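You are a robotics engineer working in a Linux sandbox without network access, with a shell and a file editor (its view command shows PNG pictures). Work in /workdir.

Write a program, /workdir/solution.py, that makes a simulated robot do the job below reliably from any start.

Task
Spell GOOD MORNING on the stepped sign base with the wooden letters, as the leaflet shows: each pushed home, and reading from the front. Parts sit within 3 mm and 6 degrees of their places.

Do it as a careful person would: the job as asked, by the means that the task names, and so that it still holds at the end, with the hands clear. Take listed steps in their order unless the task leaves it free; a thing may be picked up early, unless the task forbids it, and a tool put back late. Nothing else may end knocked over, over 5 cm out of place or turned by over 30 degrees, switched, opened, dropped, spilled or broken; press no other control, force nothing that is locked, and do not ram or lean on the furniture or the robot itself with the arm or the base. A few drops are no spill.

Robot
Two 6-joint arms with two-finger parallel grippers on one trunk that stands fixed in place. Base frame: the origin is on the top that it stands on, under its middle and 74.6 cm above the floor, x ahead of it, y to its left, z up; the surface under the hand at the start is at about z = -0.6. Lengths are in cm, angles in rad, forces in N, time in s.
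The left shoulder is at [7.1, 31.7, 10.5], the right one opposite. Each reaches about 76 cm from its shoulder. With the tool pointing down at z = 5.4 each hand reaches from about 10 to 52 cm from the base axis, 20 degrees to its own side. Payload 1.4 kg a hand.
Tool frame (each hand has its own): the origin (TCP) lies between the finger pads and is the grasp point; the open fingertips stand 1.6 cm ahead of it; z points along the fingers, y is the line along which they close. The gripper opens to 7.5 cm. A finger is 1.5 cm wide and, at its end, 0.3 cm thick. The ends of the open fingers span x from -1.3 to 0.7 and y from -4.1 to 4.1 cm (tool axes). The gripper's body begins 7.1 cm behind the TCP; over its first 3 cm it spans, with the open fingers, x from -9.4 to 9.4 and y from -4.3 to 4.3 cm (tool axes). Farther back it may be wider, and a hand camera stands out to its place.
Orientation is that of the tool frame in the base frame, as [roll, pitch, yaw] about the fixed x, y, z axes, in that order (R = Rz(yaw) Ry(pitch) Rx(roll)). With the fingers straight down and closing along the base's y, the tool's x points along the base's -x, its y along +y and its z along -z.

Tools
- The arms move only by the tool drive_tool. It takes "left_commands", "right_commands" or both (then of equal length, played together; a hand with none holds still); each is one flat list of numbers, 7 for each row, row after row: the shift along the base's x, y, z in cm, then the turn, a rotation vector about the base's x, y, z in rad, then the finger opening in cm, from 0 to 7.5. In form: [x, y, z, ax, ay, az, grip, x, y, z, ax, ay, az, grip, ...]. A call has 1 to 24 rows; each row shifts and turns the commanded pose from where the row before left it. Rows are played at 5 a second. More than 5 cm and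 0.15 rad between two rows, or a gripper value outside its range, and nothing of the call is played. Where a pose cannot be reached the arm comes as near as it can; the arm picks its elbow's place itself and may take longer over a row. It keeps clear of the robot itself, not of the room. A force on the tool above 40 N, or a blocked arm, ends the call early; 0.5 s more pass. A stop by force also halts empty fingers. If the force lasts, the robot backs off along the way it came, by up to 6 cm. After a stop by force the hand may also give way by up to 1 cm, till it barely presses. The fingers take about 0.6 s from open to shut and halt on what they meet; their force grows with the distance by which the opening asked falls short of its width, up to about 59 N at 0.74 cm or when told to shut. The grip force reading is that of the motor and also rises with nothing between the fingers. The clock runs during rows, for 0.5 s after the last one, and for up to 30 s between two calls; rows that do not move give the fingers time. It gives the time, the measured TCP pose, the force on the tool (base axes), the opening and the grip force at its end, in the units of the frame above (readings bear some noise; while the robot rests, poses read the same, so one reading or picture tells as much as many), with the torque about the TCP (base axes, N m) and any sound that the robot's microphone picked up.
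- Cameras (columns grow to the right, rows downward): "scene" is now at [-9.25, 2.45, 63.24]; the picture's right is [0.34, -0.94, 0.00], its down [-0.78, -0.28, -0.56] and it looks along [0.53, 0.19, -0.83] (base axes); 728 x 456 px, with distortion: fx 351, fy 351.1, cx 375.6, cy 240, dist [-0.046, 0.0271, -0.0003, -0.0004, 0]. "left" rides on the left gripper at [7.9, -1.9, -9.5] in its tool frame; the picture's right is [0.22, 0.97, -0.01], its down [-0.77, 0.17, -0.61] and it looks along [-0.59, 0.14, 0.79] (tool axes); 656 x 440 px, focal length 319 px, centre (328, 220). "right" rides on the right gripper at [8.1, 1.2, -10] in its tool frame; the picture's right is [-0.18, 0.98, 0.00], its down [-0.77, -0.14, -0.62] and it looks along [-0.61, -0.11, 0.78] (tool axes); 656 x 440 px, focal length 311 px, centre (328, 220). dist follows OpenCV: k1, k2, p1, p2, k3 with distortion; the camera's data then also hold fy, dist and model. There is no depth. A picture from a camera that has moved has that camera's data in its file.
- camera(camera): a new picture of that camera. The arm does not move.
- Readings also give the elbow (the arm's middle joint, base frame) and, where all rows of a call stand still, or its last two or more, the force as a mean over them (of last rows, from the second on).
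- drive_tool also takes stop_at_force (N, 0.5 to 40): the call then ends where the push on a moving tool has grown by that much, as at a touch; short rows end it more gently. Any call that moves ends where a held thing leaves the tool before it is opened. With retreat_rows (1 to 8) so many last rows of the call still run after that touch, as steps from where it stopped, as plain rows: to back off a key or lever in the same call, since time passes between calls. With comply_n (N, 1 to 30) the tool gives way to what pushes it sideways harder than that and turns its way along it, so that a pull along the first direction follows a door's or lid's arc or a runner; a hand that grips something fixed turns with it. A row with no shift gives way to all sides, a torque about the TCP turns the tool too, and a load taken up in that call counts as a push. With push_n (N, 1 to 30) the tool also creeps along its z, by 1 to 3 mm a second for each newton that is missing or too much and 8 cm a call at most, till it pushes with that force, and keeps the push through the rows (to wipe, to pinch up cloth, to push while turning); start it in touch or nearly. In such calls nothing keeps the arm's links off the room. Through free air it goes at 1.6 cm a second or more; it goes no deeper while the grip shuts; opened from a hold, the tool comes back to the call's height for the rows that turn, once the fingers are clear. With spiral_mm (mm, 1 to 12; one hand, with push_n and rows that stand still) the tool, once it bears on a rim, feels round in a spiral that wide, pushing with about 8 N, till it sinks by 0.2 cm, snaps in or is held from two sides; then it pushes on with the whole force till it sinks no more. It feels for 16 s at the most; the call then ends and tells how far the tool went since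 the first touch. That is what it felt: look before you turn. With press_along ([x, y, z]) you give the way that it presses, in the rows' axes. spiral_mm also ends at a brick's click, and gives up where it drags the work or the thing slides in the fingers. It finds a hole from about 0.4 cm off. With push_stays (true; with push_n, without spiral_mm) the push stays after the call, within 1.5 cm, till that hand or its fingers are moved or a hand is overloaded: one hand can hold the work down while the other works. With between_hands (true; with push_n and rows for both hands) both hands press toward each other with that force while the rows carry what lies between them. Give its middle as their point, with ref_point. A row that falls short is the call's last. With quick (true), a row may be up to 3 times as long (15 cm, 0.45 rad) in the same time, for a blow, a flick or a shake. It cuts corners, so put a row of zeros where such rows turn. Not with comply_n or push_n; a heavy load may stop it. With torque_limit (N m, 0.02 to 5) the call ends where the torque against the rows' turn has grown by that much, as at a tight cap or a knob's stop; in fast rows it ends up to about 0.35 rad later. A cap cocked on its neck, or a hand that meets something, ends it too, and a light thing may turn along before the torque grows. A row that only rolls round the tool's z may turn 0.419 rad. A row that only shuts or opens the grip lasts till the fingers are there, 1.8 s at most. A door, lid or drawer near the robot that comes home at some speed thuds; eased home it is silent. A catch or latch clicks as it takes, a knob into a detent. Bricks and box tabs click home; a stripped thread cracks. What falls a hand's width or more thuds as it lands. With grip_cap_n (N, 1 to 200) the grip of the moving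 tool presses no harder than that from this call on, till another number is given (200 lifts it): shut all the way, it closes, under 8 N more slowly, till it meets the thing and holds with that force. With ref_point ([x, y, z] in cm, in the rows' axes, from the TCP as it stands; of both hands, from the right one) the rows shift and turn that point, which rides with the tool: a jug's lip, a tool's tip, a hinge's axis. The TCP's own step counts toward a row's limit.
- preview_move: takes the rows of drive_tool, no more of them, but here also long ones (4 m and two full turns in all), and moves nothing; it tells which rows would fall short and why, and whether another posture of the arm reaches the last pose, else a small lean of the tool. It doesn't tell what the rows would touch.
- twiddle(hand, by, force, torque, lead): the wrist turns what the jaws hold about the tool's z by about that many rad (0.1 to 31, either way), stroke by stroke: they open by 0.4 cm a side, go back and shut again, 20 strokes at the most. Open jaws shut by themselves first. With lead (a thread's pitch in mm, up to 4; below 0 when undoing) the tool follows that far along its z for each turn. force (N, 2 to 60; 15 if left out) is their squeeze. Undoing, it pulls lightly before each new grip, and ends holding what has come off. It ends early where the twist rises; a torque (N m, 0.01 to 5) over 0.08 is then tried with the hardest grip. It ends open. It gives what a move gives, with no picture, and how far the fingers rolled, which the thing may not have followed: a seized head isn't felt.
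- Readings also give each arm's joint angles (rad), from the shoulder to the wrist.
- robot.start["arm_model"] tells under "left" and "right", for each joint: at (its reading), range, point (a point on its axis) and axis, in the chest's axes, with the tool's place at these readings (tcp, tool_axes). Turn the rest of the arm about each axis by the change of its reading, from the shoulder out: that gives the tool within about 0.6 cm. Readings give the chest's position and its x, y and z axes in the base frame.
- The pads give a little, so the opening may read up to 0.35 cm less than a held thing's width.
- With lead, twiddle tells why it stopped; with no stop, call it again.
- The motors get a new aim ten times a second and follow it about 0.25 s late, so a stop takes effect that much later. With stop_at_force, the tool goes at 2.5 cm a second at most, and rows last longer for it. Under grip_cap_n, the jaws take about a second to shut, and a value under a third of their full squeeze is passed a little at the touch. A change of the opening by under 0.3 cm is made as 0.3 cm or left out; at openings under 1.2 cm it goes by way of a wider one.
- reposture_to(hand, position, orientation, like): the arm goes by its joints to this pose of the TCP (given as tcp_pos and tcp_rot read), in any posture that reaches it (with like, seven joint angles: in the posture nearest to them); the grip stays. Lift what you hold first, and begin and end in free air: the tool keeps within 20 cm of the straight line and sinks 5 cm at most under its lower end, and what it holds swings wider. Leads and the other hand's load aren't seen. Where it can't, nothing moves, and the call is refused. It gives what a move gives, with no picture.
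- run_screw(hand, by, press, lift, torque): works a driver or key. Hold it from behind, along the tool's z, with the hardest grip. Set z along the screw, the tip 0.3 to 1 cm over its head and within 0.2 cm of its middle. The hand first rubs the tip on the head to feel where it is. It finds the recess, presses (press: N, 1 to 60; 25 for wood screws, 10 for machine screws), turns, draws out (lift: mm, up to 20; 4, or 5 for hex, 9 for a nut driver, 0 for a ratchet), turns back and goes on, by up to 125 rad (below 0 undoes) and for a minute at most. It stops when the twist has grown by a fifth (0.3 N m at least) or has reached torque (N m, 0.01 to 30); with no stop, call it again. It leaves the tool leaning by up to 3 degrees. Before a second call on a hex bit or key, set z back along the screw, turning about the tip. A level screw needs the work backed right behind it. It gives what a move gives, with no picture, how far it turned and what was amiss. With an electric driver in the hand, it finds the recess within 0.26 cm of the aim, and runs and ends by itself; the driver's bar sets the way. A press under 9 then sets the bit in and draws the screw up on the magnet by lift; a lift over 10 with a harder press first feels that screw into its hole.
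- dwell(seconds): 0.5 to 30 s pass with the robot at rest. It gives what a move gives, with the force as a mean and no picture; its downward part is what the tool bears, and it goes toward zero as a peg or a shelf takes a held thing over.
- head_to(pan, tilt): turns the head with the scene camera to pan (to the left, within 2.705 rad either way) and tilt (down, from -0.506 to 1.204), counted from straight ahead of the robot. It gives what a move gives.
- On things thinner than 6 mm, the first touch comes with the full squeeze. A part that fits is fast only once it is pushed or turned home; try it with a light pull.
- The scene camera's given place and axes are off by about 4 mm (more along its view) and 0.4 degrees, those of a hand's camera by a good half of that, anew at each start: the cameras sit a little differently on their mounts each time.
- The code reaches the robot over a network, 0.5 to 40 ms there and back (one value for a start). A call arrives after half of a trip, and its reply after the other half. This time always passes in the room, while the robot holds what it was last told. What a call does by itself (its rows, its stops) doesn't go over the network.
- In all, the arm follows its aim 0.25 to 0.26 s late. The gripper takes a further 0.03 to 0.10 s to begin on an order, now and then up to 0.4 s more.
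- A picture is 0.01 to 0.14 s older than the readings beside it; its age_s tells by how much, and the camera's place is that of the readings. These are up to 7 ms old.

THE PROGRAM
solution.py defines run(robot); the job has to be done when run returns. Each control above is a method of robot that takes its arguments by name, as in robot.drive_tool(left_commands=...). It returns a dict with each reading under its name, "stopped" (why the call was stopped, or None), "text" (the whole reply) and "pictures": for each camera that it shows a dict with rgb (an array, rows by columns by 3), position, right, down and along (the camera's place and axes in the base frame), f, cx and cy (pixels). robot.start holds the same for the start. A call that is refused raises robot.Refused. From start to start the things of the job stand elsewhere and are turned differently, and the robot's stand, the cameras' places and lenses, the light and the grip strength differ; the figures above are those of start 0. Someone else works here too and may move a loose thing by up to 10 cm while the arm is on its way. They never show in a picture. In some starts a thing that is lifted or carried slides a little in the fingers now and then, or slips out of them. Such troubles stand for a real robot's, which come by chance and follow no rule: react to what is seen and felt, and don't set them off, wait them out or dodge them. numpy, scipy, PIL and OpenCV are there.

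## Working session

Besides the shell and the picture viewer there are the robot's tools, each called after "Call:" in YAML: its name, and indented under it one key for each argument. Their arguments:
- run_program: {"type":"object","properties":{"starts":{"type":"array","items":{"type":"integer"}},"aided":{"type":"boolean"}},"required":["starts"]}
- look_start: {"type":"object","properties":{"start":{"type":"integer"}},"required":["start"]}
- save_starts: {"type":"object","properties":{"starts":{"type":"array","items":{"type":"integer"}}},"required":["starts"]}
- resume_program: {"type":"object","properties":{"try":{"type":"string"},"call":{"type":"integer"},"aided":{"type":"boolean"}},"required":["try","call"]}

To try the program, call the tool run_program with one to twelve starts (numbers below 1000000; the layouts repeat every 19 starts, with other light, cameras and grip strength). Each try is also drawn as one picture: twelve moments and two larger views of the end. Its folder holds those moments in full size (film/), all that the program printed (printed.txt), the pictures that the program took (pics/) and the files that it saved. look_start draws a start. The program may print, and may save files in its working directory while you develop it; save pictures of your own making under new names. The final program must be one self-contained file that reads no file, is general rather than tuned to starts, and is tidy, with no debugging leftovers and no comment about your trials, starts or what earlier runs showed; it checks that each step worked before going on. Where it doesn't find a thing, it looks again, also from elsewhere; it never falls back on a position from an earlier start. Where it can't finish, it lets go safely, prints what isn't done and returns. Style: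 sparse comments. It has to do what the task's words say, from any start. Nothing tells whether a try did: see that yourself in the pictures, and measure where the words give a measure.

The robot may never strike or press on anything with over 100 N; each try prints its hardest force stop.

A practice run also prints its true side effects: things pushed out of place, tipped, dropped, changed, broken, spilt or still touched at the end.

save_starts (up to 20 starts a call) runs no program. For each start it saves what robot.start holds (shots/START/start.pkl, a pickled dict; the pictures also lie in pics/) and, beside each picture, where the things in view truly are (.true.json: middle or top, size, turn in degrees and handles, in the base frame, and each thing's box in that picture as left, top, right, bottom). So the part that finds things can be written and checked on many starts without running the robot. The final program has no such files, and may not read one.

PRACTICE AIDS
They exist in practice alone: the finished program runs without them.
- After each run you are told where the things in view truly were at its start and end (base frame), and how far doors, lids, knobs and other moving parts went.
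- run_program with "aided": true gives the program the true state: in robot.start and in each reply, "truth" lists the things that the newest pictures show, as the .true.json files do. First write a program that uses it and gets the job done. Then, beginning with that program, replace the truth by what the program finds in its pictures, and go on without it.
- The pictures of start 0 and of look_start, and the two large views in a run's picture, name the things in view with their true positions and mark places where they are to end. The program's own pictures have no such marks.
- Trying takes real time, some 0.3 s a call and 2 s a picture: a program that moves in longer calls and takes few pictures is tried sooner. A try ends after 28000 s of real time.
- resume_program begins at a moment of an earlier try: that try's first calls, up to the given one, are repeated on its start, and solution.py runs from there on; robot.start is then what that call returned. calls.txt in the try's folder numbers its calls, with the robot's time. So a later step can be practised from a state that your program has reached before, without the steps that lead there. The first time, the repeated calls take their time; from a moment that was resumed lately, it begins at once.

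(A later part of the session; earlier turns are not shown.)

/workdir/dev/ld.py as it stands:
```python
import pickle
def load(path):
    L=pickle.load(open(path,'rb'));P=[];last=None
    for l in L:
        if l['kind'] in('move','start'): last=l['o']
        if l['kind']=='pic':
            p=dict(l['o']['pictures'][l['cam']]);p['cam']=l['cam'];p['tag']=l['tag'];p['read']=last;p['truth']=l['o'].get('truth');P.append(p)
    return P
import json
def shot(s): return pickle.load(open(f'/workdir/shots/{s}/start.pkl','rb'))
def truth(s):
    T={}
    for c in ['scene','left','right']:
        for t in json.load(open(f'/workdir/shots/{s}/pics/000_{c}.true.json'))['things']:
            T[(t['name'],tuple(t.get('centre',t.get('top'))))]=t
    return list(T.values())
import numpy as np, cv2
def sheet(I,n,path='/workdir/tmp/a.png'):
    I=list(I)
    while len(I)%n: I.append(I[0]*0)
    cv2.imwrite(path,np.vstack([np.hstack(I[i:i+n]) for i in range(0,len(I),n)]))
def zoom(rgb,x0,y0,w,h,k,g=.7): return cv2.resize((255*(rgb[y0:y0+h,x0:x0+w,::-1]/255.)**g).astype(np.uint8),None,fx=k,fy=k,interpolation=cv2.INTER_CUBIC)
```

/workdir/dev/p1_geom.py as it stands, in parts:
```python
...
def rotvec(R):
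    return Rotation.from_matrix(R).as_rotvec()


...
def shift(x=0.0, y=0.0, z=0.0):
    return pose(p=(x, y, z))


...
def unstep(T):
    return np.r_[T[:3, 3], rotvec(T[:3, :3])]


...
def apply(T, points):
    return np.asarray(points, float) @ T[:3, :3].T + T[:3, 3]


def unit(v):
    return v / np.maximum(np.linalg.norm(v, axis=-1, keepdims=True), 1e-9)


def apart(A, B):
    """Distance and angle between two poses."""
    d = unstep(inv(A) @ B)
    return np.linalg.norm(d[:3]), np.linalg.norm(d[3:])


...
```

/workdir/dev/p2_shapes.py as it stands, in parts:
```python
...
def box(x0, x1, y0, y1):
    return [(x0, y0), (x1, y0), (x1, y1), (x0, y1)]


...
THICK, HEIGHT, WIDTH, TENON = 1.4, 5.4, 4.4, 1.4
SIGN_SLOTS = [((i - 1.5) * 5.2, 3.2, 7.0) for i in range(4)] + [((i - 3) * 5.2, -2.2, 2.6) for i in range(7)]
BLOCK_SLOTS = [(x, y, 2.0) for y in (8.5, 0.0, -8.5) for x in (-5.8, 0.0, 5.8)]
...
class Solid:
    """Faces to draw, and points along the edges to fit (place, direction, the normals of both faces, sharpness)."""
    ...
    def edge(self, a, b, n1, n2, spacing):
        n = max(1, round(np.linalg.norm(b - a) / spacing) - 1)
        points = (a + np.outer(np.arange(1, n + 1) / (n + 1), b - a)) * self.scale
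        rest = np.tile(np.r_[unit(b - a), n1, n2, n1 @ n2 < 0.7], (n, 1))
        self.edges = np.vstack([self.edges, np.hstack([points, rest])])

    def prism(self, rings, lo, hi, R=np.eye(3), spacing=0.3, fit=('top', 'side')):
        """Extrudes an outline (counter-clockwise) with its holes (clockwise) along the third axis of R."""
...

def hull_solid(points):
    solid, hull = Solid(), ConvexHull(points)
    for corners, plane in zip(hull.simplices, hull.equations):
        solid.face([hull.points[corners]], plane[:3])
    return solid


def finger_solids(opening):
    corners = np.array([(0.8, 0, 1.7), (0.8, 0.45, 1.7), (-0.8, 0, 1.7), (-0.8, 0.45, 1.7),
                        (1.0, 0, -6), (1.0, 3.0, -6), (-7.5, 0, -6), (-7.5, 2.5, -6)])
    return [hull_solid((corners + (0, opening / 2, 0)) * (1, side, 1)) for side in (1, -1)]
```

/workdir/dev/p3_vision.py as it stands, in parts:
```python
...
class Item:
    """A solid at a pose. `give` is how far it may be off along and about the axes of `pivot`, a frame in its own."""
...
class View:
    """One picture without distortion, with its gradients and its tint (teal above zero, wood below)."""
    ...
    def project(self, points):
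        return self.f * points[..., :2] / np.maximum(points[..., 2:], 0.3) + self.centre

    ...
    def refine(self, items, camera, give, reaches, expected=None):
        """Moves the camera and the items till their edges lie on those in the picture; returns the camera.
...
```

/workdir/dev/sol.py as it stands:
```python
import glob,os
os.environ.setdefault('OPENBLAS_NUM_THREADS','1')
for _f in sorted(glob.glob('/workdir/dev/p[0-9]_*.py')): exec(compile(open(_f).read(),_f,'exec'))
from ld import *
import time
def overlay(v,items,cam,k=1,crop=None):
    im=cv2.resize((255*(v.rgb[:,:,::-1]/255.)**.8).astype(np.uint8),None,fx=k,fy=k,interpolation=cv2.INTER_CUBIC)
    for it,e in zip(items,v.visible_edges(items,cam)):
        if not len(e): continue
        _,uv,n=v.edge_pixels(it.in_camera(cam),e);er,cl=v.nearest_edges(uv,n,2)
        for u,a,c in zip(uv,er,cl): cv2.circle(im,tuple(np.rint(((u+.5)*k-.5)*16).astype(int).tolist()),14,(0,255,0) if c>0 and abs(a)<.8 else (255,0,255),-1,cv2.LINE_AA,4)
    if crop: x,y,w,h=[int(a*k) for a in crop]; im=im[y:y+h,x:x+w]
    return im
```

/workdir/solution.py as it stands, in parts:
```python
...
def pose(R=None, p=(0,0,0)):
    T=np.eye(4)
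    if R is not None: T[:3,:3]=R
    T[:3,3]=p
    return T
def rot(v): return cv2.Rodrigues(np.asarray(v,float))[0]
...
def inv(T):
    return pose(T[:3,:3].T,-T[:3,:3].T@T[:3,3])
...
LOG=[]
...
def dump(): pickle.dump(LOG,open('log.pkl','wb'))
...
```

```bash
cd /workdir/dev; python3 - <<'EOF'
s=open('p2_shapes.py').read()
a=s.index('def finger_solids')
s=s[:a]+'''def finger_cover(opening):
    """A little more than the two fingers, in the tool frame: what they hide from the hand's camera."""
    corners = np.array([(0.6, 0, 1.7), (0.7, 0.35, 1.7), (-0.8, 0, 1.7), (-0.8, 0.35, 1.7),
                        (1.2, 0, -6), (1.3, 2.3, -6), (-7.5, 0, -6), (-7.5, 2.3, -6)])
    solid = Solid()
    for side in (1, -1):
        solid.faces += hull_solid((corners + (0, opening / 2 + 0.05, 0)) * (1, side, 1)).faces
    return solid.prism([box(-9.4, 1.3, -opening / 2 - 2.6, opening / 2 + 2.6)], -9, -5.6, fit=())


def finger_edges(opening):
    outlines = [[(1.03, 0, -4.8), (0.4, 0, 1.6), (0.54, 0.23, 1.6), (0.77, 0.59, -1.43), (1.05, 1.71, -4.8)],
                [(-0.61, 0, 1.6), (-1.81, 0, 0.23), (-4.02, 0, -3.1)]]
    solid = Solid()
    for side, outline in itertools.product((1, -1), outlines):
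        points = (np.array(outline) + (0, opening / 2, 0)) * (1, side, 1)
        for a, b in zip(points, points[1:]):
            solid.edge(a, b, np.array([1.0, 0, 0]), np.array([0, 0, -1.0]), 0.15)
    return solid


'''
open('p2_shapes.py','w').write(s)
EOF
cat > p4_arm.py <<'EOF'
# ---------------------------------------------------------------- arms

JOINTS = [0, 1, 3, 4, 5, 6]
FOLDED = np.array([1.6, -0.15, 1.6, 1.35, np.pi / 2, 0.0])


class Trouble(Exception):
    """A step did not work out."""


def spin(axis, angles):
    K = np.cross(np.eye(3), axis)
    return np.eye(3) + np.sin(angles)[:, None, None] * K + (1 - np.cos(angles))[:, None, None] * (K @ K)


def angle_about(axis, a, b):
    return np.arctan2(np.cross(a, b) @ axis, (a * b).sum(-1) - (a @ axis) * (b @ axis))


class Chain:
    """Kinematics of one arm, for many postures at once."""

    def __init__(self, start, side):
        model = start['arm_model'][side]
        chest = pose(np.array(start['chest axes'], float).T, start['chest position'])
        self.at, self.range = np.array(model['at'])[JOINTS], np.array(model['range'])[JOINTS]
        self.points = apply(chest, np.array(model['point'])[JOINTS])
        self.axes = unit(np.array(model['axis'])[JOINTS] @ chest[:3, :3].T)
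        self.tool = chest @ pose(Rotation.from_matrix(np.array(model['tool_axes']).T).as_matrix(), model['tcp'])
        self.wrist = self.points[5] + self.axes[5] * ((self.points[4] - self.points[5]) @ self.axes[5])

    def links(self, q):
        """Tool poses, and each joint's point and axis."""
        q = np.atleast_2d(q)
        R, p = np.tile(np.eye(3), (len(q), 1, 1)), np.zeros((len(q), 3))
        points, axes = [], []
        for point, axis, angles in zip(self.points, self.axes, (q - self.at).T):
            points.append(R @ point + p)
            axes.append(R @ axis)
            R = R @ spin(axis, angles)
            p = points[-1] - R @ point
        T = np.tile(np.eye(4), (len(q), 1, 1))
        T[:, :3, :3], T[:, :3, 3] = R, p
        return T @ self.tool, np.stack(points, 1), np.stack(axes, 1)

    def forward(self, q):
        return self.links(q)[0][0]

    def inverse(self, T):
        """Postures for tool poses, and the angle each has to spare at its limits (below 0: out of reach)."""
        T = np.reshape(T, (-1, 4, 4)) @ inv(self.tool)
        base, shoulder, elbow, knuckle = self.points[:4]
        up, pitch, _, _, side, roll = self.axes
        wrist = T[:, :3, :3] @ self.wrist + T[:, :3, 3]
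        d = np.zeros((len(T), 6))
        d[:, 0] = angle_about(up, self.wrist - base, wrist - base)
        back = spin(up, -d[:, 0])
        R, wrist = back @ T[:, :3, :3], np.einsum('nij,nj->ni', back, wrist - base) + base
        total = angle_about(pitch, roll, R @ roll)
        R = spin(pitch, -total) @ R
        d[:, 4] = angle_about(side, roll, R @ roll)
        d[:, 5] = angle_about(roll, side, spin(side, -d[:, 4]) @ R @ side)
        goal = wrist + spin(pitch, total) @ (knuckle - self.wrist) - shoulder
        upper, fore = elbow - shoulder, knuckle - elbow
        cosine = ((goal ** 2).sum(1) - upper @ upper - fore @ fore) / (2 * np.linalg.norm(upper) * np.linalg.norm(fore))
        bend = np.arccos(np.clip(cosine, -1, 1))
        d[:, 2] = bend - angle_about(pitch, upper, fore)
        d[:, 1] = angle_about(pitch, upper + spin(pitch, d[:, 2]) @ fore, goal)
        d[:, 3] = total - d[:, 1] - d[:, 2]
        middle = self.range.mean(1)
        q = (self.at + d - middle + np.pi) % (2 * np.pi) - np.pi + middle
        spare = np.minimum(q - self.range[:, 0], self.range[:, 1] - q).min(1)
        return q, np.minimum(spare, (bend - 0.3) / 2 - np.maximum(cosine - 1, 0))


class Arm:
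    """One arm. It learns from its camera how far the tool truly lies from where the motors read it."""

    SPREAD = np.r_[0.015, 0.015, 0.015, 0.03, 0.03, 0.03, 0.01, 0.01, 0.015, 0.015, [0.4] * 3, [0.007] * 3]
    NOISE = np.r_[[0.15] * 3, [0.007] * 3]

    def __init__(self, robot, side):
        self.robot, self.side, self.chain = robot, side, Chain(robot.start, side)
        self.take(robot.start)
        self.command, self.grip = self.read.copy(), 7.5
        self.mount = inv(self.read) @ View(robot.start['pictures'][side]).camera
        self.sights, self.bias, self.rest = [], np.zeros(len(self.SPREAD)), np.zeros(6)
        self.letter, self.hold = None, None  # the letter in the hand and its pose in the tool frame

    def take(self, reply):
        def get(name):
            return np.array(reply[f'{self.side}_{name}'], float)

        self.read = pose(Rotation.from_euler('xyz', get('tcp_rot')).as_matrix(), get('tcp_pos'))
        self.q, self.opening, self.force = get('joint angles')[JOINTS], float(get('opening')), get('wrist_force')

    def error_terms(self, q):
        """How the tool shifts and turns with joint offsets, sag under weight, and an offset of the whole arm."""
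        tool, points, axes = (a[0] for a in self.chain.links(q))
        joints = np.r_[np.cross(axes, tool[:3, 3] - points).T, axes.T]
        levers = -np.cross(axes, apply(tool, (-3.5, 0, -10)) - points)[:, 2]
        whole = np.eye(6)
        whole[:3, 3:] = np.cross(np.eye(3), tool[:3, 3] - (30, 0, 0)).T
        return np.c_[joints, joints[:, 1:5] * levers[1:5] / (30, 25, 12, 6), whole]

    def learn(self, tool):
        """Notes that the tool now truly stands at `tool`."""
        error = np.r_[tool[:3, 3] - self.read[:3, 3], rotvec(tool[:3, :3] @ self.read[:3, :3].T)]
        self.sights.append((self.q, self.error_terms(self.q), error))
        postures = np.array([q for q, _, _ in self.sights])
        H, g = np.diag(self.SPREAD ** -2), np.zeros(len(self.SPREAD))
        for q, terms, seen in self.sights:
            weight = self.NOISE ** -2 / (np.abs(postures - q).max(1) < 0.3).sum()
            H += terms.T @ (terms * weight[:, None])
            g += terms.T @ (weight * seen)
        self.bias = np.linalg.solve(H, g)
        self.rest = error - self.sights[-1][1] @ self.bias

    def error(self, q):
        fade = np.exp(-np.sum((q - self.sights[-1][0]) ** 2) / 0.8) if self.sights else 0
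        return self.error_terms(q) @ self.bias + fade * self.rest

    @property
    def tool(self):
        error = self.error(self.q)
        return pose(rot(error[3:]) @ self.read[:3, :3], self.read[:3, 3] + error[:3])

    def reading_for(self, tool):
        read = tool
        for _ in range(3):
            error = self.error(self.chain.inverse(read)[0][0])
            read = pose(rot(-error[3:]) @ tool[:3, :3], tool[:3, 3] - error[:3])
        return read

    def play(self, poses, **options):
        """Commands the poses, one a row; returns why the robot stopped, if it did."""
        for first in range(0, len(poses), 24):
            rows, last = [], self.command
            for T in poses[first:first + 24]:
                rows += [*(T[:3, 3] - last[:3, 3]), *rotvec(T[:3, :3] @ last[:3, :3].T), self.grip]
                last = T
            reply = self.robot.drive_tool(**{f'{self.side}_commands': [float(v) for v in rows]}, **options)
            self.take(reply)
            self.command = self.read.copy() if reply['stopped'] else last.copy()
            if reply['stopped']:
                return reply['stopped']
        return None

    def line(self, goal, stride=1.5, **options):
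        d, w = goal[:3, 3] - self.command[:3, 3], rotvec(goal[:3, :3] @ self.command[:3, :3].T)
        rows = int(max(np.linalg.norm(d) / stride, np.linalg.norm(w) / 0.08)) + 1
        return self.play([pose(rot(w * t) @ self.command[:3, :3], self.command[:3, 3] + d * t)
                          for t in np.arange(1, rows + 1) / rows], **options)

    def follow(self, postures):
        """Goes through the postures in straight joint moves, slowly at both ends."""
        ends = np.vstack([self.chain.inverse(self.command)[0], postures])
        fine = np.vstack([np.linspace(a, b, int(np.abs(b - a).max() / 0.004) + 2) for a, b in zip(ends, ends[1:])])
        poses = self.chain.links(fine)[0]
        turns = Rotation.from_matrix(poses[1:, :3, :3] @ poses[:-1, :3, :3].transpose(0, 2, 1)).magnitude()
        way = np.r_[0, np.cumsum(np.maximum(np.linalg.norm(np.diff(poses[:, :3, 3], axis=0), axis=1) / 3.5,
                                            np.maximum(turns, np.abs(np.diff(fine, axis=0)).max(1)) / 0.125))]
        marks = [0.0]
        while marks[-1] < way[-1]:
            marks.append(marks[-1] + min(1.0, 0.3 + 0.2 * marks[-1], 0.25 + 0.2 * (way[-1] - marks[-1])))
        return self.play(poses[np.minimum(np.searchsorted(way, marks[1:]), len(way) - 1)])

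    def move(self, tool, within=None, stride=1.5):
        """Brings the tool straight to a true pose; with `within`, works off what the soft joints leave."""
        goal = self.reading_for(tool)
        if within and apart(goal, self.read)[0] < 0.6:
            stopped = None
        else:
            stopped = self.line(goal, stride)
        for _ in range(5 if within else 0):
            d, w = goal[:3, 3] - self.read[:3, 3], rotvec(goal[:3, :3] @ self.read[:3, :3].T)
            tip = d + np.cross(w, (0, 0, -5.0 if self.letter else 0))
            if stopped or (np.linalg.norm(tip * (1, 1, 0.4)) < within and np.linalg.norm(w) < 0.012):
                break
            aim = pose(rot(0.8 * w) @ self.command[:3, :3], self.command[:3, 3] + 0.8 * d)
            if apart(aim, goal)[0] > 1.0:
                break
            stopped = self.line(aim)
        if stopped:
            raise Trouble(f'the {self.side} arm was stopped: {stopped}')

    def set_grip(self, opening):
        self.grip = opening
        self.play([self.command] * 2)

    def view(self):
        return View(self.robot.camera(camera=self.side)['pictures'][self.side])

    def cover(self):
        return Item(finger_cover(self.opening), inv(self.mount), rides=True)

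    def calibrate(self):
        """Finds the camera's true seat from where it sees the open fingers."""
        view, fits = self.view(), []
        for x, y in itertools.product((0, -0.3, 0.3), repeat=2):
            fingers = Item(finger_edges(self.opening), np.eye(4))
            mount = view.refine([fingers], self.mount @ shift(x, y), np.diag([0.2, 0.2, 0.3, 0.002, 0.002, 0.002]),
                                (10, 8, 6, 4, 3, 2, 2), self.mount)
            fits.append((fingers.match, mount))
        match, mount = max(fits, key=lambda fit: fit[0])
        if match > 0.5:
            self.mount = mount
        return match > 0.5


EOF
cat > hooks.py <<'EOF'

# ---- dev hooks
import pickle as _pk, time as _tm
class _Rec:
    def __init__(s,r):
        s._r=r;s.start=r.start;s.Refused=r.Refused;s.LOG=[dict(kind='start',o=r.start)];s.n=0
    def __getattr__(s,name):
        f=getattr(s._r,name)
        def g(**kw):
            o=f(**kw);s.n+=1
            if name=='camera':
                o2=dict(o);o2['pictures']={c:{k:v for k,v in p.items() if k!='rgb'} for c,p in o['pictures'].items()}
                s.LOG.append(dict(kind='pic',cam=kw['camera'],tag=s.n,o=o2))
            else: s.LOG.append(dict(kind='move',name=name,kw=kw,n=s.n,o={k:v for k,v in o.items() if k!='pictures'}))
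            return o
        return g
_run=run
def run(robot):
    global REC
    REC=_Rec(robot)
    try: _run(REC)
    finally: _pk.dump(REC.LOG,open('log.pkl','wb'))
EOF
cat > e3.py <<'EOF'
def run(robot):
    A=[Arm(robot,s) for s in('left','right')]
    for a in A:
        a.follow([np.r_[a.q[0],FOLDED[1:]],FOLDED]);m=a.mount;print(a.calibrate(),unstep(inv(m)@a.mount).round(2),a.q,a.read[:3,3])
    robot.camera(camera='scene')
EOF
cat p[1-4]_*.py e3.py hooks.py > ../solution.py
python3 - <<'EOF'
from sol import *
for s in (0,3):
  st=shot(s)
  for side in('left','right'):
    c=Chain(st,side);rng=np.random.default_rng(0)
    q=rng.uniform([-1.5,-.4,.5,0,.8,-2],[1.7,1,2,1.5,2.3,2],(1000,6));T=c.links(q)[0];q2,sp=c.inverse(T);ok=sp>0
    print(ok.mean(),np.percentile(abs(q2-q).max(1)[ok],[50,95]),abs(c.links(q2)[0]-T)[ok].max())
    print(c.links(np.linspace(c.at,np.r_[c.at[0],FOLDED[1:]],4))[0][:,:3,3].round(1).tolist(),c.forward(FOLDED)[:3,3].round(1))
EOF
```

```text
0.972 [7.45433419e-05 3.04501535e-04] 0.004043989066502718
[[22.4, 61.6, 11.1], [21.5, 58.4, 15.2], [20.8, 54.8, 18.6], [20.2, 51.3, 21.4]] [ 5.3  4.4 21.4]
0.971 [7.09435844e-05 3.99882021e-04] 0.006001595490481293
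[[39.9, -29.6, 11.8], [37.5, -29.7, 15.8], [34.7, -29.8, 19.0], [31.6, -29.8, 21.4]] [ 5.3 -4.5 21.4]
0.972 [1.15259109e-05 7.39699300e-05] 0.0011990850168999145
[[39.8, 29.6, 10.6], [37.6, 29.7, 14.9], [34.8, 29.7, 18.5], [31.6, 29.8, 21.4]] [ 5.3  4.5 21.4]
0.971 [5.96926568e-05 1.88667486e-04] 0.0033452727701721585
[[19.1, -52.6, 11.8], [19.8, -52.0, 14.9], [20.7, -51.1, 18.1], [21.7, -50.2, 21.4]] [ 5.3 -4.4 21.4]
```

```bash
cd /workdir/dev; sed -i 's/^FOLDED = np.array(\[1.6,/FOLDED = np.array([-1.7,/' p4_arm.py; cat p[1-4]_*.py e3.py hooks.py > ../solution.py
```

```text
(no output)
```

Call:
run_program:
  starts: [20,21,22,23,24,25,26,27,28]

```text
start 20: the program ran to its end; ended at 11 s after 6 calls; force stops 0; side effects: none; picture: runs/005_start20/film.png
truly, at the start (base frame, cm): wooden n letter middle [20.8, 46.5, 3.4], turned -100.0 degrees; wooden o letter middle [38.4, 55.0, 3.4], turned -103.0 degrees; wooden r letter middle [44.3, -17.8, 3.4], turned 105.0 degrees; wooden g letter middle [36.5, -20.1, 3.4], turned 105.0 degrees; wooden m letter middle [28.7, -22.3, 3.4], turned 100.0 degrees; wooden i letter middle [45.8, -23.1, 3.4], turned 113.0 degrees; wooden o letter middle [22.4, 57.4, 3.4], turned -97.0 degrees; wooden d letter middle [36.8, 44.1, 3.4], turned 83.0 degrees; wooden o letter middle [27.2, -17.0, 3.4], turned 106.0 degrees; wooden n letter middle [30.4, 56.2, 3.4], turned 87.0 degrees; wooden g letter middle [42.7, -12.5, 3.4], turned 113.0 degrees; letter block middle [36.5, -20.1, 0.5], turned -74.0 degrees; wooden v letter middle [35.0, -14.8, 3.4], turned -74.0 degrees; wooden e letter middle [29.6, 50.8, 3.4], turned -99.0 degrees; letter block middle [29.6, 50.8, 0.5], turned -99.0 degrees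; wooden a letter middle [37.6, 49.6, 3.4], turned -99.0 degrees
truly, at the end (base frame, cm): wooden n letter middle [20.8, 46.5, 3.4], turned -100.0 degrees; wooden o letter middle [38.4, 55.0, 3.4], turned -103.0 degrees; wooden r letter middle [44.3, -17.8, 3.4], turned 105.0 degrees; wooden g letter middle [36.5, -20.1, 3.4], turned 105.0 degrees; wooden m letter middle [28.7, -22.3, 3.4], turned 100.0 degrees; wooden i letter middle [45.8, -23.1, 3.4], turned 113.0 degrees; wooden d letter middle [36.8, 44.1, 3.4], turned 83.0 degrees; wooden o letter middle [27.2, -17.0, 3.4], turned 106.0 degrees; wooden g letter middle [42.7, -12.5, 3.4], turned 113.0 degrees; wooden e letter middle [29.6, 50.8, 3.4], turned -99.0 degrees; letter block middle [29.6, 50.8, 0.5], turned -99.0 degrees; wooden a letter middle [37.6, 49.6, 3.4], turned -99.0 degrees
True [ 0.16  0.08  0.03  0.   -0.   -0.  ] [-1.7   -0.152  1.602  1.354  1.573 -0.002] [ 2.69 55.2  21.36]
True [-0.21 -0.01 -0.14  0.    0.    0.  ] [-1.702 -0.155  1.604  1.349  1.571 -0.003] [  2.65 -55.21  21.41]

start 21: the program ran to its end; ended at 13 s after 7 calls; force stops 0; side effects: none; picture: runs/005_start21/film.png
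truly, at the start (base frame, cm): wooden n letter middle [17.3, 48.4, 3.5], turned -99.0 degrees; wooden o letter middle [32.7, 44.0, 3.5], turned -104.0 degrees; wooden r letter middle [32.2, -18.7, 3.5], turned -56.0 degrees; wooden m letter middle [28.0, 56.7, 3.5], turned -112.0 degrees; wooden i letter middle [39.3, -15.1, 3.5], turned 116.0 degrees; wooden o letter middle [20.3, 58.9, 3.5], turned 70.0 degrees; wooden d letter middle [29.8, -13.8, 3.5], turned 111.0 degrees; wooden o letter middle [48.9, -16.5, 3.5], turned -64.0 degrees; wooden n letter middle [46.5, -11.6, 3.5], turned -64.0 degrees; wooden g letter middle [44.1, -6.7, 3.5], turned -64.0 degrees; stepped sign base middle [35.8, 18.5, 3.0], turned -108.0 degrees; letter block middle [39.3, -15.1, 0.7], turned -64.0 degrees; wooden v letter middle [36.9, -10.3, 3.5], turned -64.0 degrees; wooden a letter middle [34.2, 49.3, 3.5], turned -106.0 degrees; wooden e letter middle [26.5, 51.5, 3.5], turned -106.0 degrees; letter block middle [26.5, 51.5, 0.7], turned -106.0 degrees
truly, at the end (base frame, cm): wooden o letter middle [32.7, 44.0, 3.5], turned -104.0 degrees; wooden r letter middle [32.2, -18.7, 3.5], turned -56.0 degrees; wooden g letter middle [35.7, 54.5, 3.5], turned 74.0 degrees; wooden i letter middle [39.3, -15.1, 3.5], turned 116.0 degrees; wooden d letter middle [29.8, -13.8, 3.5], turned 111.0 degrees; wooden o letter middle [48.9, -16.5, 3.5], turned -64.0 degrees; wooden n letter middle [46.5, -11.6, 3.5], turned -64.0 degrees; wooden g letter middle [44.1, -6.7, 3.5], turned -64.0 degrees; letter block middle [26.5, 51.5, 0.7], turned -106.0 degrees; wooden a letter middle [34.2, 49.3, 3.5], turned -106.0 degrees
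True [-0.   -0.23  0.05  0.   -0.   -0.  ] [-1.695 -0.145  1.599  1.349  1.574  0.002] [ 2.77 55.43 21.36]
True [-0.23  0.24  0.05  0.    0.    0.01] [-1.695 -0.147  1.595  1.347  1.571  0.007] [  2.86 -55.55  21.45]

start 22: the program ran to its end; ended at 11 s after 6 calls; force stops 0; side effects: none; picture: runs/005_start22/film.png
truly, at the start (base frame, cm): wooden n letter middle [32.2, -41.3, 3.0], turned 105.0 degrees; wooden o letter middle [30.2, 9.7, 3.0], turned 103.0 degrees; wooden r letter middle [46.2, 12.8, 3.0], turned 94.0 degrees; wooden g letter middle [16.1, -43.9, 3.0], turned -82.0 degrees; wooden m letter middle [33.1, -46.8, 3.0], turned -82.0 degrees; wooden i letter middle [28.1, 20.6, 3.0], turned 102.0 degrees; wooden o letter middle [44.1, 23.7, 3.0], turned -78.0 degrees; wooden d letter middle [25.0, -48.1, 3.0], turned 93.0 degrees; wooden o letter middle [36.1, 22.1, 3.0], turned -85.0 degrees; wooden n letter middle [33.9, -52.3, 3.0], turned 105.0 degrees; wooden g letter middle [17.0, -49.4, 3.0], turned -81.0 degrees; wooden v letter middle [24.1, -42.6, 3.0], turned -81.0 degrees; letter block middle [25.0, -48.1, 0.1], turned -81.0 degrees; wooden a letter middle [45.1, 18.2, 3.0], turned -79.0 degrees; wooden e letter middle [37.1, 16.7, 3.0], turned -79.0 degrees; letter block middle [37.1, 16.7, 0.1], turned -79.0 degrees
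truly, at the end (base frame, cm): wooden n letter middle [32.2, -41.3, 3.0], turned 105.0 degrees; wooden o letter middle [30.2, 9.7, 3.0], turned 103.0 degrees; wooden r letter middle [46.2, 12.8, 3.0], turned 94.0 degrees; wooden m letter middle [33.1, -46.8, 3.0], turned -82.0 degrees; wooden i letter middle [28.1, 20.6, 3.0], turned 102.0 degrees; wooden o letter middle [44.1, 23.7, 3.0], turned -78.0 degrees; wooden d letter middle [25.0, -48.1, 3.0], turned 93.0 degrees; wooden o letter middle [36.1, 22.1, 3.0], turned -85.0 degrees; wooden n letter middle [33.9, -52.3, 3.0], turned 105.0 degrees; wooden v letter middle [24.1, -42.6, 3.0], turned -81.0 degrees; letter block middle [25.0, -48.1, 0.1], turned -81.0 degrees; spill dish middle [31.7, 74.6, 0.1], turned -92.0 degrees
True [ 0.21 -0.03  0.25  0.   -0.   -0.  ] [-1.698 -0.148  1.602  1.346  1.573 -0.002] [ 2.73 55.44 21.31]
True [ 0.08  0.16 -0.1   0.    0.    0.01] [-1.696 -0.147  1.599  1.349  1.569 -0.002] [  2.79 -55.4   21.36]

start 23: the program ran to its end; ended at 11 s after 6 calls; force stops 0; side effects: none; picture: runs/005_start23/film.png
truly, at the start (base frame, cm): wooden n letter middle [35.7, -47.3, 3.1], turned -92.0 degrees; wooden o letter middle [19.2, -48.7, 3.1], turned -84.0 degrees; wooden r letter middle [36.2, -52.9, 3.1], turned -84.0 degrees; wooden g letter middle [27.9, -53.6, 3.1], turned -88.0 degrees; wooden m letter middle [39.6, 23.7, 3.1], turned -64.0 degrees; wooden i letter middle [29.5, 6.4, 3.1], turned -65.0 degrees; wooden o letter middle [44.4, 13.5, 3.1], turned -65.0 degrees; wooden d letter middle [19.7, -54.3, 3.1], turned 95.0 degrees; wooden o letter middle [24.7, 16.6, 3.1], turned -65.0 degrees; wooden n letter middle [36.6, -58.6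, 3.1], turned 95.0 degrees; wooden g letter middle [32.1, 20.1, 3.1], turned -58.0 degrees; wooden a letter middle [42.0, 18.6, 3.1], turned -64.0 degrees; wooden v letter middle [27.5, -48.0, 3.1], turned -85.0 degrees; letter block middle [27.9, -53.6, 0.2], turned -85.0 degrees; wooden e letter middle [34.6, 15.1, 3.1], turned -64.0 degrees; letter block middle [34.6, 15.1, 0.2], turned -64.0 degrees
truly, at the end (base frame, cm): wooden n letter middle [35.7, -47.3, 3.1], turned -92.0 degrees; wooden r letter middle [36.2, -52.9, 3.1], turned -84.0 degrees; wooden m letter middle [39.6, 23.7, 3.1], turned -64.0 degrees; wooden i letter middle [29.5, 6.4, 3.1], turned -65.0 degrees; wooden o letter middle [44.4, 13.5, 3.1], turned -65.0 degrees; wooden o letter middle [24.7, 16.6, 3.1], turned -65.0 degrees; wooden n letter middle [36.6, -58.6, 3.1], turned 95.0 degrees; wooden g letter middle [32.1, 20.1, 3.1], turned -58.0 degrees; wooden v letter middle [27.5, -48.0, 3.1], turned -85.0 degrees; spill dish middle [23.9, 67.1, 0.3], turned -86.0 degrees; letter block middle [27.9, -53.6, 0.2], turned -85.0 degrees; paddle wheel middle [33.9, 69.6, 1.2], turned -94.0 degrees; topping chute middle [32.5, 80.4, 2.1], turned -83.0 degrees
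True [-0.21 -0.32  0.2   0.   -0.   -0.01] [-1.702 -0.147  1.597  1.351  1.567 -0.005] [ 2.66 55.42 21.37]
True [-0.1   0.04 -0.1   0.    0.    0.  ] [-1.691 -0.15   1.609  1.34   1.574  0.003] [  2.87 -55.46  21.17]

start 24: the program ran to its end; ended at 12 s after 7 calls; force stops 0; side effects: none; picture: runs/005_start24/film.png
truly, at the start (base frame, cm): wooden n letter middle [25.3, 40.5, 3.0], turned 89.0 degrees; wooden o letter middle [41.9, 28.8, 3.0], turned -91.0 degrees; wooden r letter middle [43.9, -28.6, 3.0], turned -77.0 degrees; wooden g letter middle [26.3, -26.3, 3.0], turned -85.0 degrees; wooden m letter middle [27.5, -31.9, 3.0], turned -79.0 degrees; wooden i letter middle [35.7, -30.3, 3.0], turned -78.0 degrees; wooden o letter middle [42.8, -23.0, 3.0], turned 102.0 degrees; wooden d letter middle [45.1, -34.2, 3.0], turned -78.0 degrees; wooden o letter middle [33.7, 40.4, 3.0], turned 95.0 degrees; wooden n letter middle [25.1, 29.1, 3.0], turned -92.0 degrees; wooden g letter middle [42.1, 40.3, 3.0], turned 86.0 degrees; wooden a letter middle [42.0, 34.5, 3.0], turned -91.0 degrees; wooden v letter middle [34.6, -24.6, 3.0], turned -78.0 degrees; wooden e letter middle [33.6, 34.7, 3.0], turned -91.0 degrees; letter block middle [35.7, -30.3, 0.1], turned -78.0 degrees; letter block middle [33.6, 34.7, 0.1], turned -91.0 degrees
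truly, at the end (base frame, cm): wooden n letter middle [25.3, 40.5, 3.0], turned 89.0 degrees; wooden o letter middle [41.9, 28.8, 3.0], turned -91.0 degrees; wooden r letter middle [43.9, -28.6, 3.0], turned -77.0 degrees; wooden g letter middle [26.3, -26.3, 3.0], turned -85.0 degrees; wooden m letter middle [27.5, -31.9, 3.0], turned -79.0 degrees; wooden i letter middle [35.7, -30.3, 3.0], turned -78.0 degrees; wooden o letter middle [42.8, -23.0, 3.0], turned 102.0 degrees; wooden d letter middle [45.1, -34.2, 3.0], turned -78.0 degrees; wooden o letter middle [33.7, 40.4, 3.0], turned 95.0 degrees; wooden n letter middle [25.1, 29.1, 3.0], turned -92.0 degrees; wooden g letter middle [42.1, 40.3, 3.0], turned 86.0 degrees; spill dish middle [12.2, 90.4, 0.0], turned -83.0 degrees; wooden e letter middle [33.6, 34.7, 3.0], turned -91.0 degrees
True [-0.07 -0.    0.18  0.   -0.   -0.  ] [-1.702 -0.154  1.602  1.353  1.571 -0.002] [ 2.69 55.16 21.41]
True [-0.25  0.1  -0.14  0.    0.    0.  ] [-1.696 -0.145  1.593  1.342  1.574  0.   ] [  2.69 -55.7   21.51]

start 25: the program ran to its end; ended at 11 s after 6 calls; force stops 0; side effects: none; picture: runs/005_start25/film.png
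truly, at the start (base frame, cm): wooden n letter middle [49.0, -27.9, 3.5], turned 91.0 degrees; wooden o letter middle [23.8, 31.6, 3.5], turned 96.0 degrees; wooden r letter middle [49.3, -33.5, 3.5], turned 91.0 degrees; wooden g letter middle [38.7, 44.5, 3.5], turned 96.0 degrees; wooden m letter middle [32.7, -28.8, 3.5], turned -91.0 degrees; wooden i letter middle [41.2, -33.9, 3.5], turned 94.0 degrees; wooden o letter middle [40.0, 33.4, 3.5], turned 99.0 degrees; wooden d letter middle [33.0, -34.3, 3.5], turned -87.0 degrees; wooden o letter middle [22.5, 42.7, 3.5], turned 105.0 degrees; wooden n letter middle [30.6, 43.6, 3.5], turned 99.0 degrees; wooden g letter middle [49.6, -39.1, 3.5], turned 93.0 degrees; wooden v letter middle [40.9, -28.4, 3.5], turned -87.0 degrees; wooden e letter middle [31.3, 38.0, 3.5], turned -84.0 degrees; letter block middle [31.3, 38.0, 0.7], turned -84.0 degrees; letter block middle [41.2, -33.9, 0.7], turned -87.0 degrees; wooden a letter middle [39.4, 39.0, 3.5], turned -84.0 degrees
truly, at the end (base frame, cm): wooden n letter middle [49.0, -27.9, 3.5], turned 91.0 degrees; wooden o letter middle [23.8, 31.6, 3.5], turned 96.0 degrees; wooden r letter middle [49.3, -33.5, 3.5], turned 91.0 degrees; wooden g letter middle [38.7, 44.5, 3.5], turned 96.0 degrees; wooden m letter middle [32.7, -28.8, 3.5], turned -91.0 degrees; wooden i letter middle [41.2, -33.9, 3.5], turned 94.0 degrees; wooden o letter middle [40.0, 33.4, 3.5], turned 99.0 degrees; wooden d letter middle [33.0, -34.3, 3.5], turned -87.0 degrees; wooden o letter middle [22.5, 42.7, 3.5], turned 105.0 degrees; wooden n letter middle [30.6, 43.6, 3.5], turned 99.0 degrees; wooden g letter middle [49.6, -39.1, 3.5], turned 93.0 degrees; wooden e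 letter middle [31.3, 38.0, 3.5], turned -84.0 degrees; letter block middle [31.3, 38.0, 0.7], turned -84.0 degrees; spill dish middle [20.3, 87.5, 0.7], turned -86.0 degrees; wooden a letter middle [39.4, 39.0, 3.5], turned -84.0 degrees
True [ 0.36 -0.19  0.31  0.   -0.01 -0.  ] [-1.696 -0.157  1.604  1.351  1.571 -0.002] [ 2.78 55.17 21.46]
True [ 0.01 -0.16 -0.01  0.    0.    0.01] [-1.691 -0.152  1.602  1.351  1.574  0.002] [  2.88 -55.31  21.36]

start 26: the program ran to its end; ended at 11 s after 6 calls; force stops 0; side effects: none; picture: runs/005_start26/film.png
truly, at the start (base frame, cm): wooden n letter middle [36.9, 44.8, 3.1], turned 122.0 degrees; wooden o letter middle [18.0, -14.7, 3.1], turned -84.0 degrees; wooden r letter middle [26.7, -19.7, 3.1], turned 96.0 degrees; wooden g letter middle [34.5, -13.3, 3.1], turned 96.0 degrees; wooden m letter middle [18.5, -20.4, 3.1], turned -84.0 degrees; wooden i letter middle [22.3, 36.8, 3.1], turned -62.0 degrees; wooden o letter middle [35.5, -24.6, 3.1], turned 95.0 degrees; wooden d letter middle [16.9, 46.7, 3.1], turned -62.0 degrees; wooden o letter middle [24.1, 50.7, 3.1], turned -62.0 degrees; wooden n letter middle [31.4, 54.7, 3.1], turned -69.0 degrees; wooden g letter middle [35.0, -19.0, 3.1], turned -85.0 degrees; wooden e letter middle [26.9, 45.8, 3.1], turned -61.0 degrees; letter block middle [26.9, 45.8, 0.1], turned -61.0 degrees; wooden a letter middle [34.1, 49.8, 3.1], turned -61.0 degrees; letter block middle [26.7, -19.7, 0.1], turned -85.0 degrees; wooden v letter middle [26.3, -14.0, 3.1], turned -85.0 degrees
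truly, at the end (base frame, cm): wooden n letter middle [36.9, 44.8, 3.1], turned 122.0 degrees; wooden o letter middle [18.0, -14.7, 3.1], turned -84.0 degrees; wooden r letter middle [26.7, -19.7, 3.1], turned 96.0 degrees; wooden g letter middle [34.5, -13.3, 3.1], turned 96.0 degrees; wooden m letter middle [18.5, -20.4, 3.1], turned -84.0 degrees; wooden i letter middle [22.3, 36.8, 3.1], turned -62.0 degrees; wooden o letter middle [35.5, -24.6, 3.1], turned 95.0 degrees; wooden o letter middle [24.1, 50.7, 3.1], turned -62.0 degrees; wooden n letter middle [31.4, 54.7, 3.1], turned -69.0 degrees; wooden g letter middle [35.0, -19.0, 3.1], turned -85.0 degrees; wooden e letter middle [26.9, 45.8, 3.1], turned -61.0 degrees; letter block middle [26.9, 45.8, 0.1], turned -61.0 degrees; wooden a letter middle [34.1, 49.8, 3.1], turned -61.0 degrees
True [ 0.4   0.02 -0.07  0.   -0.   -0.  ] [-1.693 -0.148  1.599  1.351  1.574  0.   ] [ 2.84 55.37 21.36]
True [-0.23  0.08  0.24  0.    0.    0.01] [-1.707 -0.145  1.595  1.354  1.571 -0.012] [  2.49 -55.37  21.44]

start 27: the program ran to its end; ended at 11 s after 6 calls; force stops 0; side effects: none; picture: runs/005_start27/film.png
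truly, at the start (base frame, cm): wooden n letter middle [28.4, -39.6, 2.9], turned 44.0 degrees; wooden r letter middle [23.6, 32.4, 2.9], turned -86.0 degrees; wooden g letter middle [39.5, 33.6, 2.9], turned -86.0 degrees; wooden m letter middle [21.2, -24.4, 2.9], turned -138.0 degrees; wooden i letter middle [30.8, 43.8, 2.9], turned -86.0 degrees; wooden o letter middle [36.2, -32.0, 2.9], turned -133.0 degrees; wooden d letter middle [38.7, 44.4, 2.9], turned 94.0 degrees; wooden o letter middle [32.3, -35.8, 2.9], turned -136.0 degrees; wooden n letter middle [25.1, -20.6, 2.9], turned -129.0 degrees; wooden g letter middle [26.8, -30.1, 2.9], turned -136.0 degrees; wooden a letter middle [39.1, 39.0, 2.9], turned -86.0 degrees; wooden e letter middle [31.2, 38.4, 2.9], turned -86.0 degrees; wooden v letter middle [30.6, -26.3, 2.9], turned -136.0 degrees; letter block middle [31.2, 38.4, 0.1], turned -86.0 degrees; letter block middle [26.8, -30.1, 0.1], turned -136.0 degrees; stepped sign base middle [31.7, 3.9, 2.4], turned -90.0 degrees
truly, at the end (base frame, cm): wooden n letter middle [28.4, -39.6, 2.9], turned 44.0 degrees; wooden o letter middle [22.8, 43.2, 2.9], turned 99.0 degrees; wooden r letter middle [23.6, 32.4, 2.9], turned -86.0 degrees; wooden g letter middle [39.5, 33.6, 2.9], turned -86.0 degrees; wooden m letter middle [21.2, -24.4, 2.9], turned -138.0 degrees; wooden i letter middle [30.8, 43.8, 2.9], turned -86.0 degrees; wooden o letter middle [36.2, -32.0, 2.9], turned -133.0 degrees; wooden d letter middle [38.7, 44.4, 2.9], turned 94.0 degrees; wooden o letter middle [32.3, -35.8, 2.9], turned -136.0 degrees; wooden n letter middle [25.1, -20.6, 2.9], turned -129.0 degrees; wooden g letter middle [26.8, -30.1, 2.9], turned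 -136.0 degrees; wooden e letter middle [31.2, 38.4, 2.9], turned -86.0 degrees; letter block middle [26.8, -30.1, 0.1], turned -136.0 degrees; letter block middle [31.2, 38.4, 0.1], turned -86.0 degrees; wooden v letter middle [30.6, -26.3, 2.9], turned -136.0 degrees
True [-0.    0.01  0.49  0.   -0.   -0.  ] [-1.695 -0.162  1.611  1.347  1.576  0.005] [ 2.82 55.14 21.41]
True [-0.07  0.18 -0.03  0.    0.    0.01] [-1.698 -0.15   1.6    1.347  1.569 -0.005] [  2.75 -55.37  21.4 ]

start 28: the program ran to its end; ended at 12 s after 7 calls; force stops 0; side effects: none; picture: runs/005_start28/film.png
truly, at the start (base frame, cm): wooden n letter middle [35.8, 19.0, 3.8], turned -94.0 degrees; wooden o letter middle [19.3, 18.2, 3.8], turned 94.0 degrees; wooden r letter middle [34.0, -59.0, 3.8], turned -93.0 degrees; wooden g letter middle [17.8, -52.4, 3.8], turned -93.0 degrees; wooden i letter middle [19.8, 6.9, 3.8], turned 93.0 degrees; wooden o letter middle [27.5, 18.6, 3.8], turned 86.0 degrees; wooden d letter middle [25.8, -58.5, 3.8], turned 94.0 degrees; wooden o letter middle [17.5, -58.0, 3.8], turned -97.0 degrees; wooden n letter middle [33.7, -64.6, 3.8], turned 94.0 degrees; wooden g letter middle [36.4, 7.7, 3.8], turned 93.0 degrees; stepped sign base middle [34.2, -23.6, 3.4], turned -89.0 degrees; leaflet middle [55.3, -31.2, 13.2], turned -102.0 degrees; wooden a letter middle [36.1, 13.3, 3.8], turned -87.0 degrees; wooden e letter middle [27.8, 12.9, 3.8], turned -87.0 degrees; letter block middle [27.8, 12.9, 0.9], turned -87.0 degrees; wooden v letter middle [26.1, -52.9, 3.8], turned -93.0 degrees
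truly, at the end (base frame, cm): wooden n letter middle [35.8, 19.0, 3.8], turned -94.0 degrees; wooden o letter middle [19.3, 18.2, 3.8], turned 94.0 degrees; wooden m letter middle [34.4, -53.3, 3.8], turned -100.0 degrees; wooden i letter middle [19.8, 6.9, 3.8], turned 93.0 degrees; wooden o letter middle [27.5, 18.6, 3.8], turned 86.0 degrees; wooden o letter middle [17.5, -58.0, 3.8], turned -97.0 degrees; wooden g letter middle [36.4, 7.7, 3.8], turned 93.0 degrees; spill dish middle [20.2, 65.8, 1.0], turned -87.0 degrees; letter block middle [25.8, -58.5, 0.9], turned -93.0 degrees; paddle wheel middle [30.2, 68.2, 2.0], turned -95.0 degrees; topping chute middle [28.9, 79.0, 2.6], turned -84.0 degrees
True [ 0.26  0.14  0.33  0.   -0.   -0.01] [-1.695 -0.15   1.597  1.351  1.573  0.   ] [ 2.83 55.42 21.45]
True [-0.38  0.04 -0.34  0.    0.    0.01] [-1.703 -0.152  1.604  1.351  1.569  0.   ] [  2.71 -55.27  21.34]
```

```bash
cd /workdir/dev; python3 - <<'EOF'
s=open('ld.py').read()
s=s.replace("p['truth']=l['o'].get('truth');P.append(p)","""p['truth']=l['o'].get('truth');P.append(p)
            if 'rgb' not in p:
                import os,glob
                if len(P)==1: F=[f for f in sorted(glob.glob(os.path.dirname(path)+'/pics/*.png'),key=lambda f:int(os.path.basename(f).split('_')[0])) if not os.path.basename(f).startswith('000')]
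                if len(P)>len(F): P.pop();continue
                p['file']=F[len(P)-1];p['rgb']=cv2.imread(p['file'])[:,:,::-1]""")
open('ld.py','w').write(s)
s=open('p2_shapes.py').read()
s=s.replace('def hull_solid','''def leaflet_solid():
    side_on = np.array([[0, 0, 1], [1, 0, 0], [0, 1, 0]], float)
    solid = Solid().prism([[(-9.6, 0), (9.6, 0), (LEAFLET_RIDGE, 26.5)]], -21, 21, side_on, fit=())
    corners = np.array([(-21, -9.6, 0), (21, -9.6, 0), (21, LEAFLET_RIDGE, 26.5), (-21, LEAFLET_RIDGE, 26.5)])
    for a, b in zip(corners, np.roll(corners, 1, 0)):
        solid.edge(a, b, np.array([0, -1.0, 0]), np.array([0, 0, 1.0]), 1.0)
    return solid


def hull_solid''').replace('SIGN_SLOTS = ','LEAFLET_RIDGE = 4.5\nSIGN_SLOTS = ')
open('p2_shapes.py','w').write(s)
EOF
cat > m5.py <<'EOF'
from sol import *
out=[]
for s,c,yaw in((21,(63.2,6.9,-.3),-87),(28,(55.3,-31.2,-.1),-102)):
    v=View(load(f'../runs/005_start{s}/log.pkl')[-1]);T=pose(rot((0,0,np.radians(yaw))),c)
    im=overlay(v,[Item(leaflet_solid(),T)],v.camera)
    for y in (0,9.6):
        for x in(-21,21): cv2.circle(im,tuple(v.project(apply(inv(v.camera)@T,(x,y,26.5))).astype(int).tolist()),2,(0,0,255),-1)
    out+=[im,(np.dstack([v.teal,v.teal,v.wood])*255).astype(np.uint8)]
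sheet(out,2)
EOF
python3 m5.py
```

```text
(no output)
```

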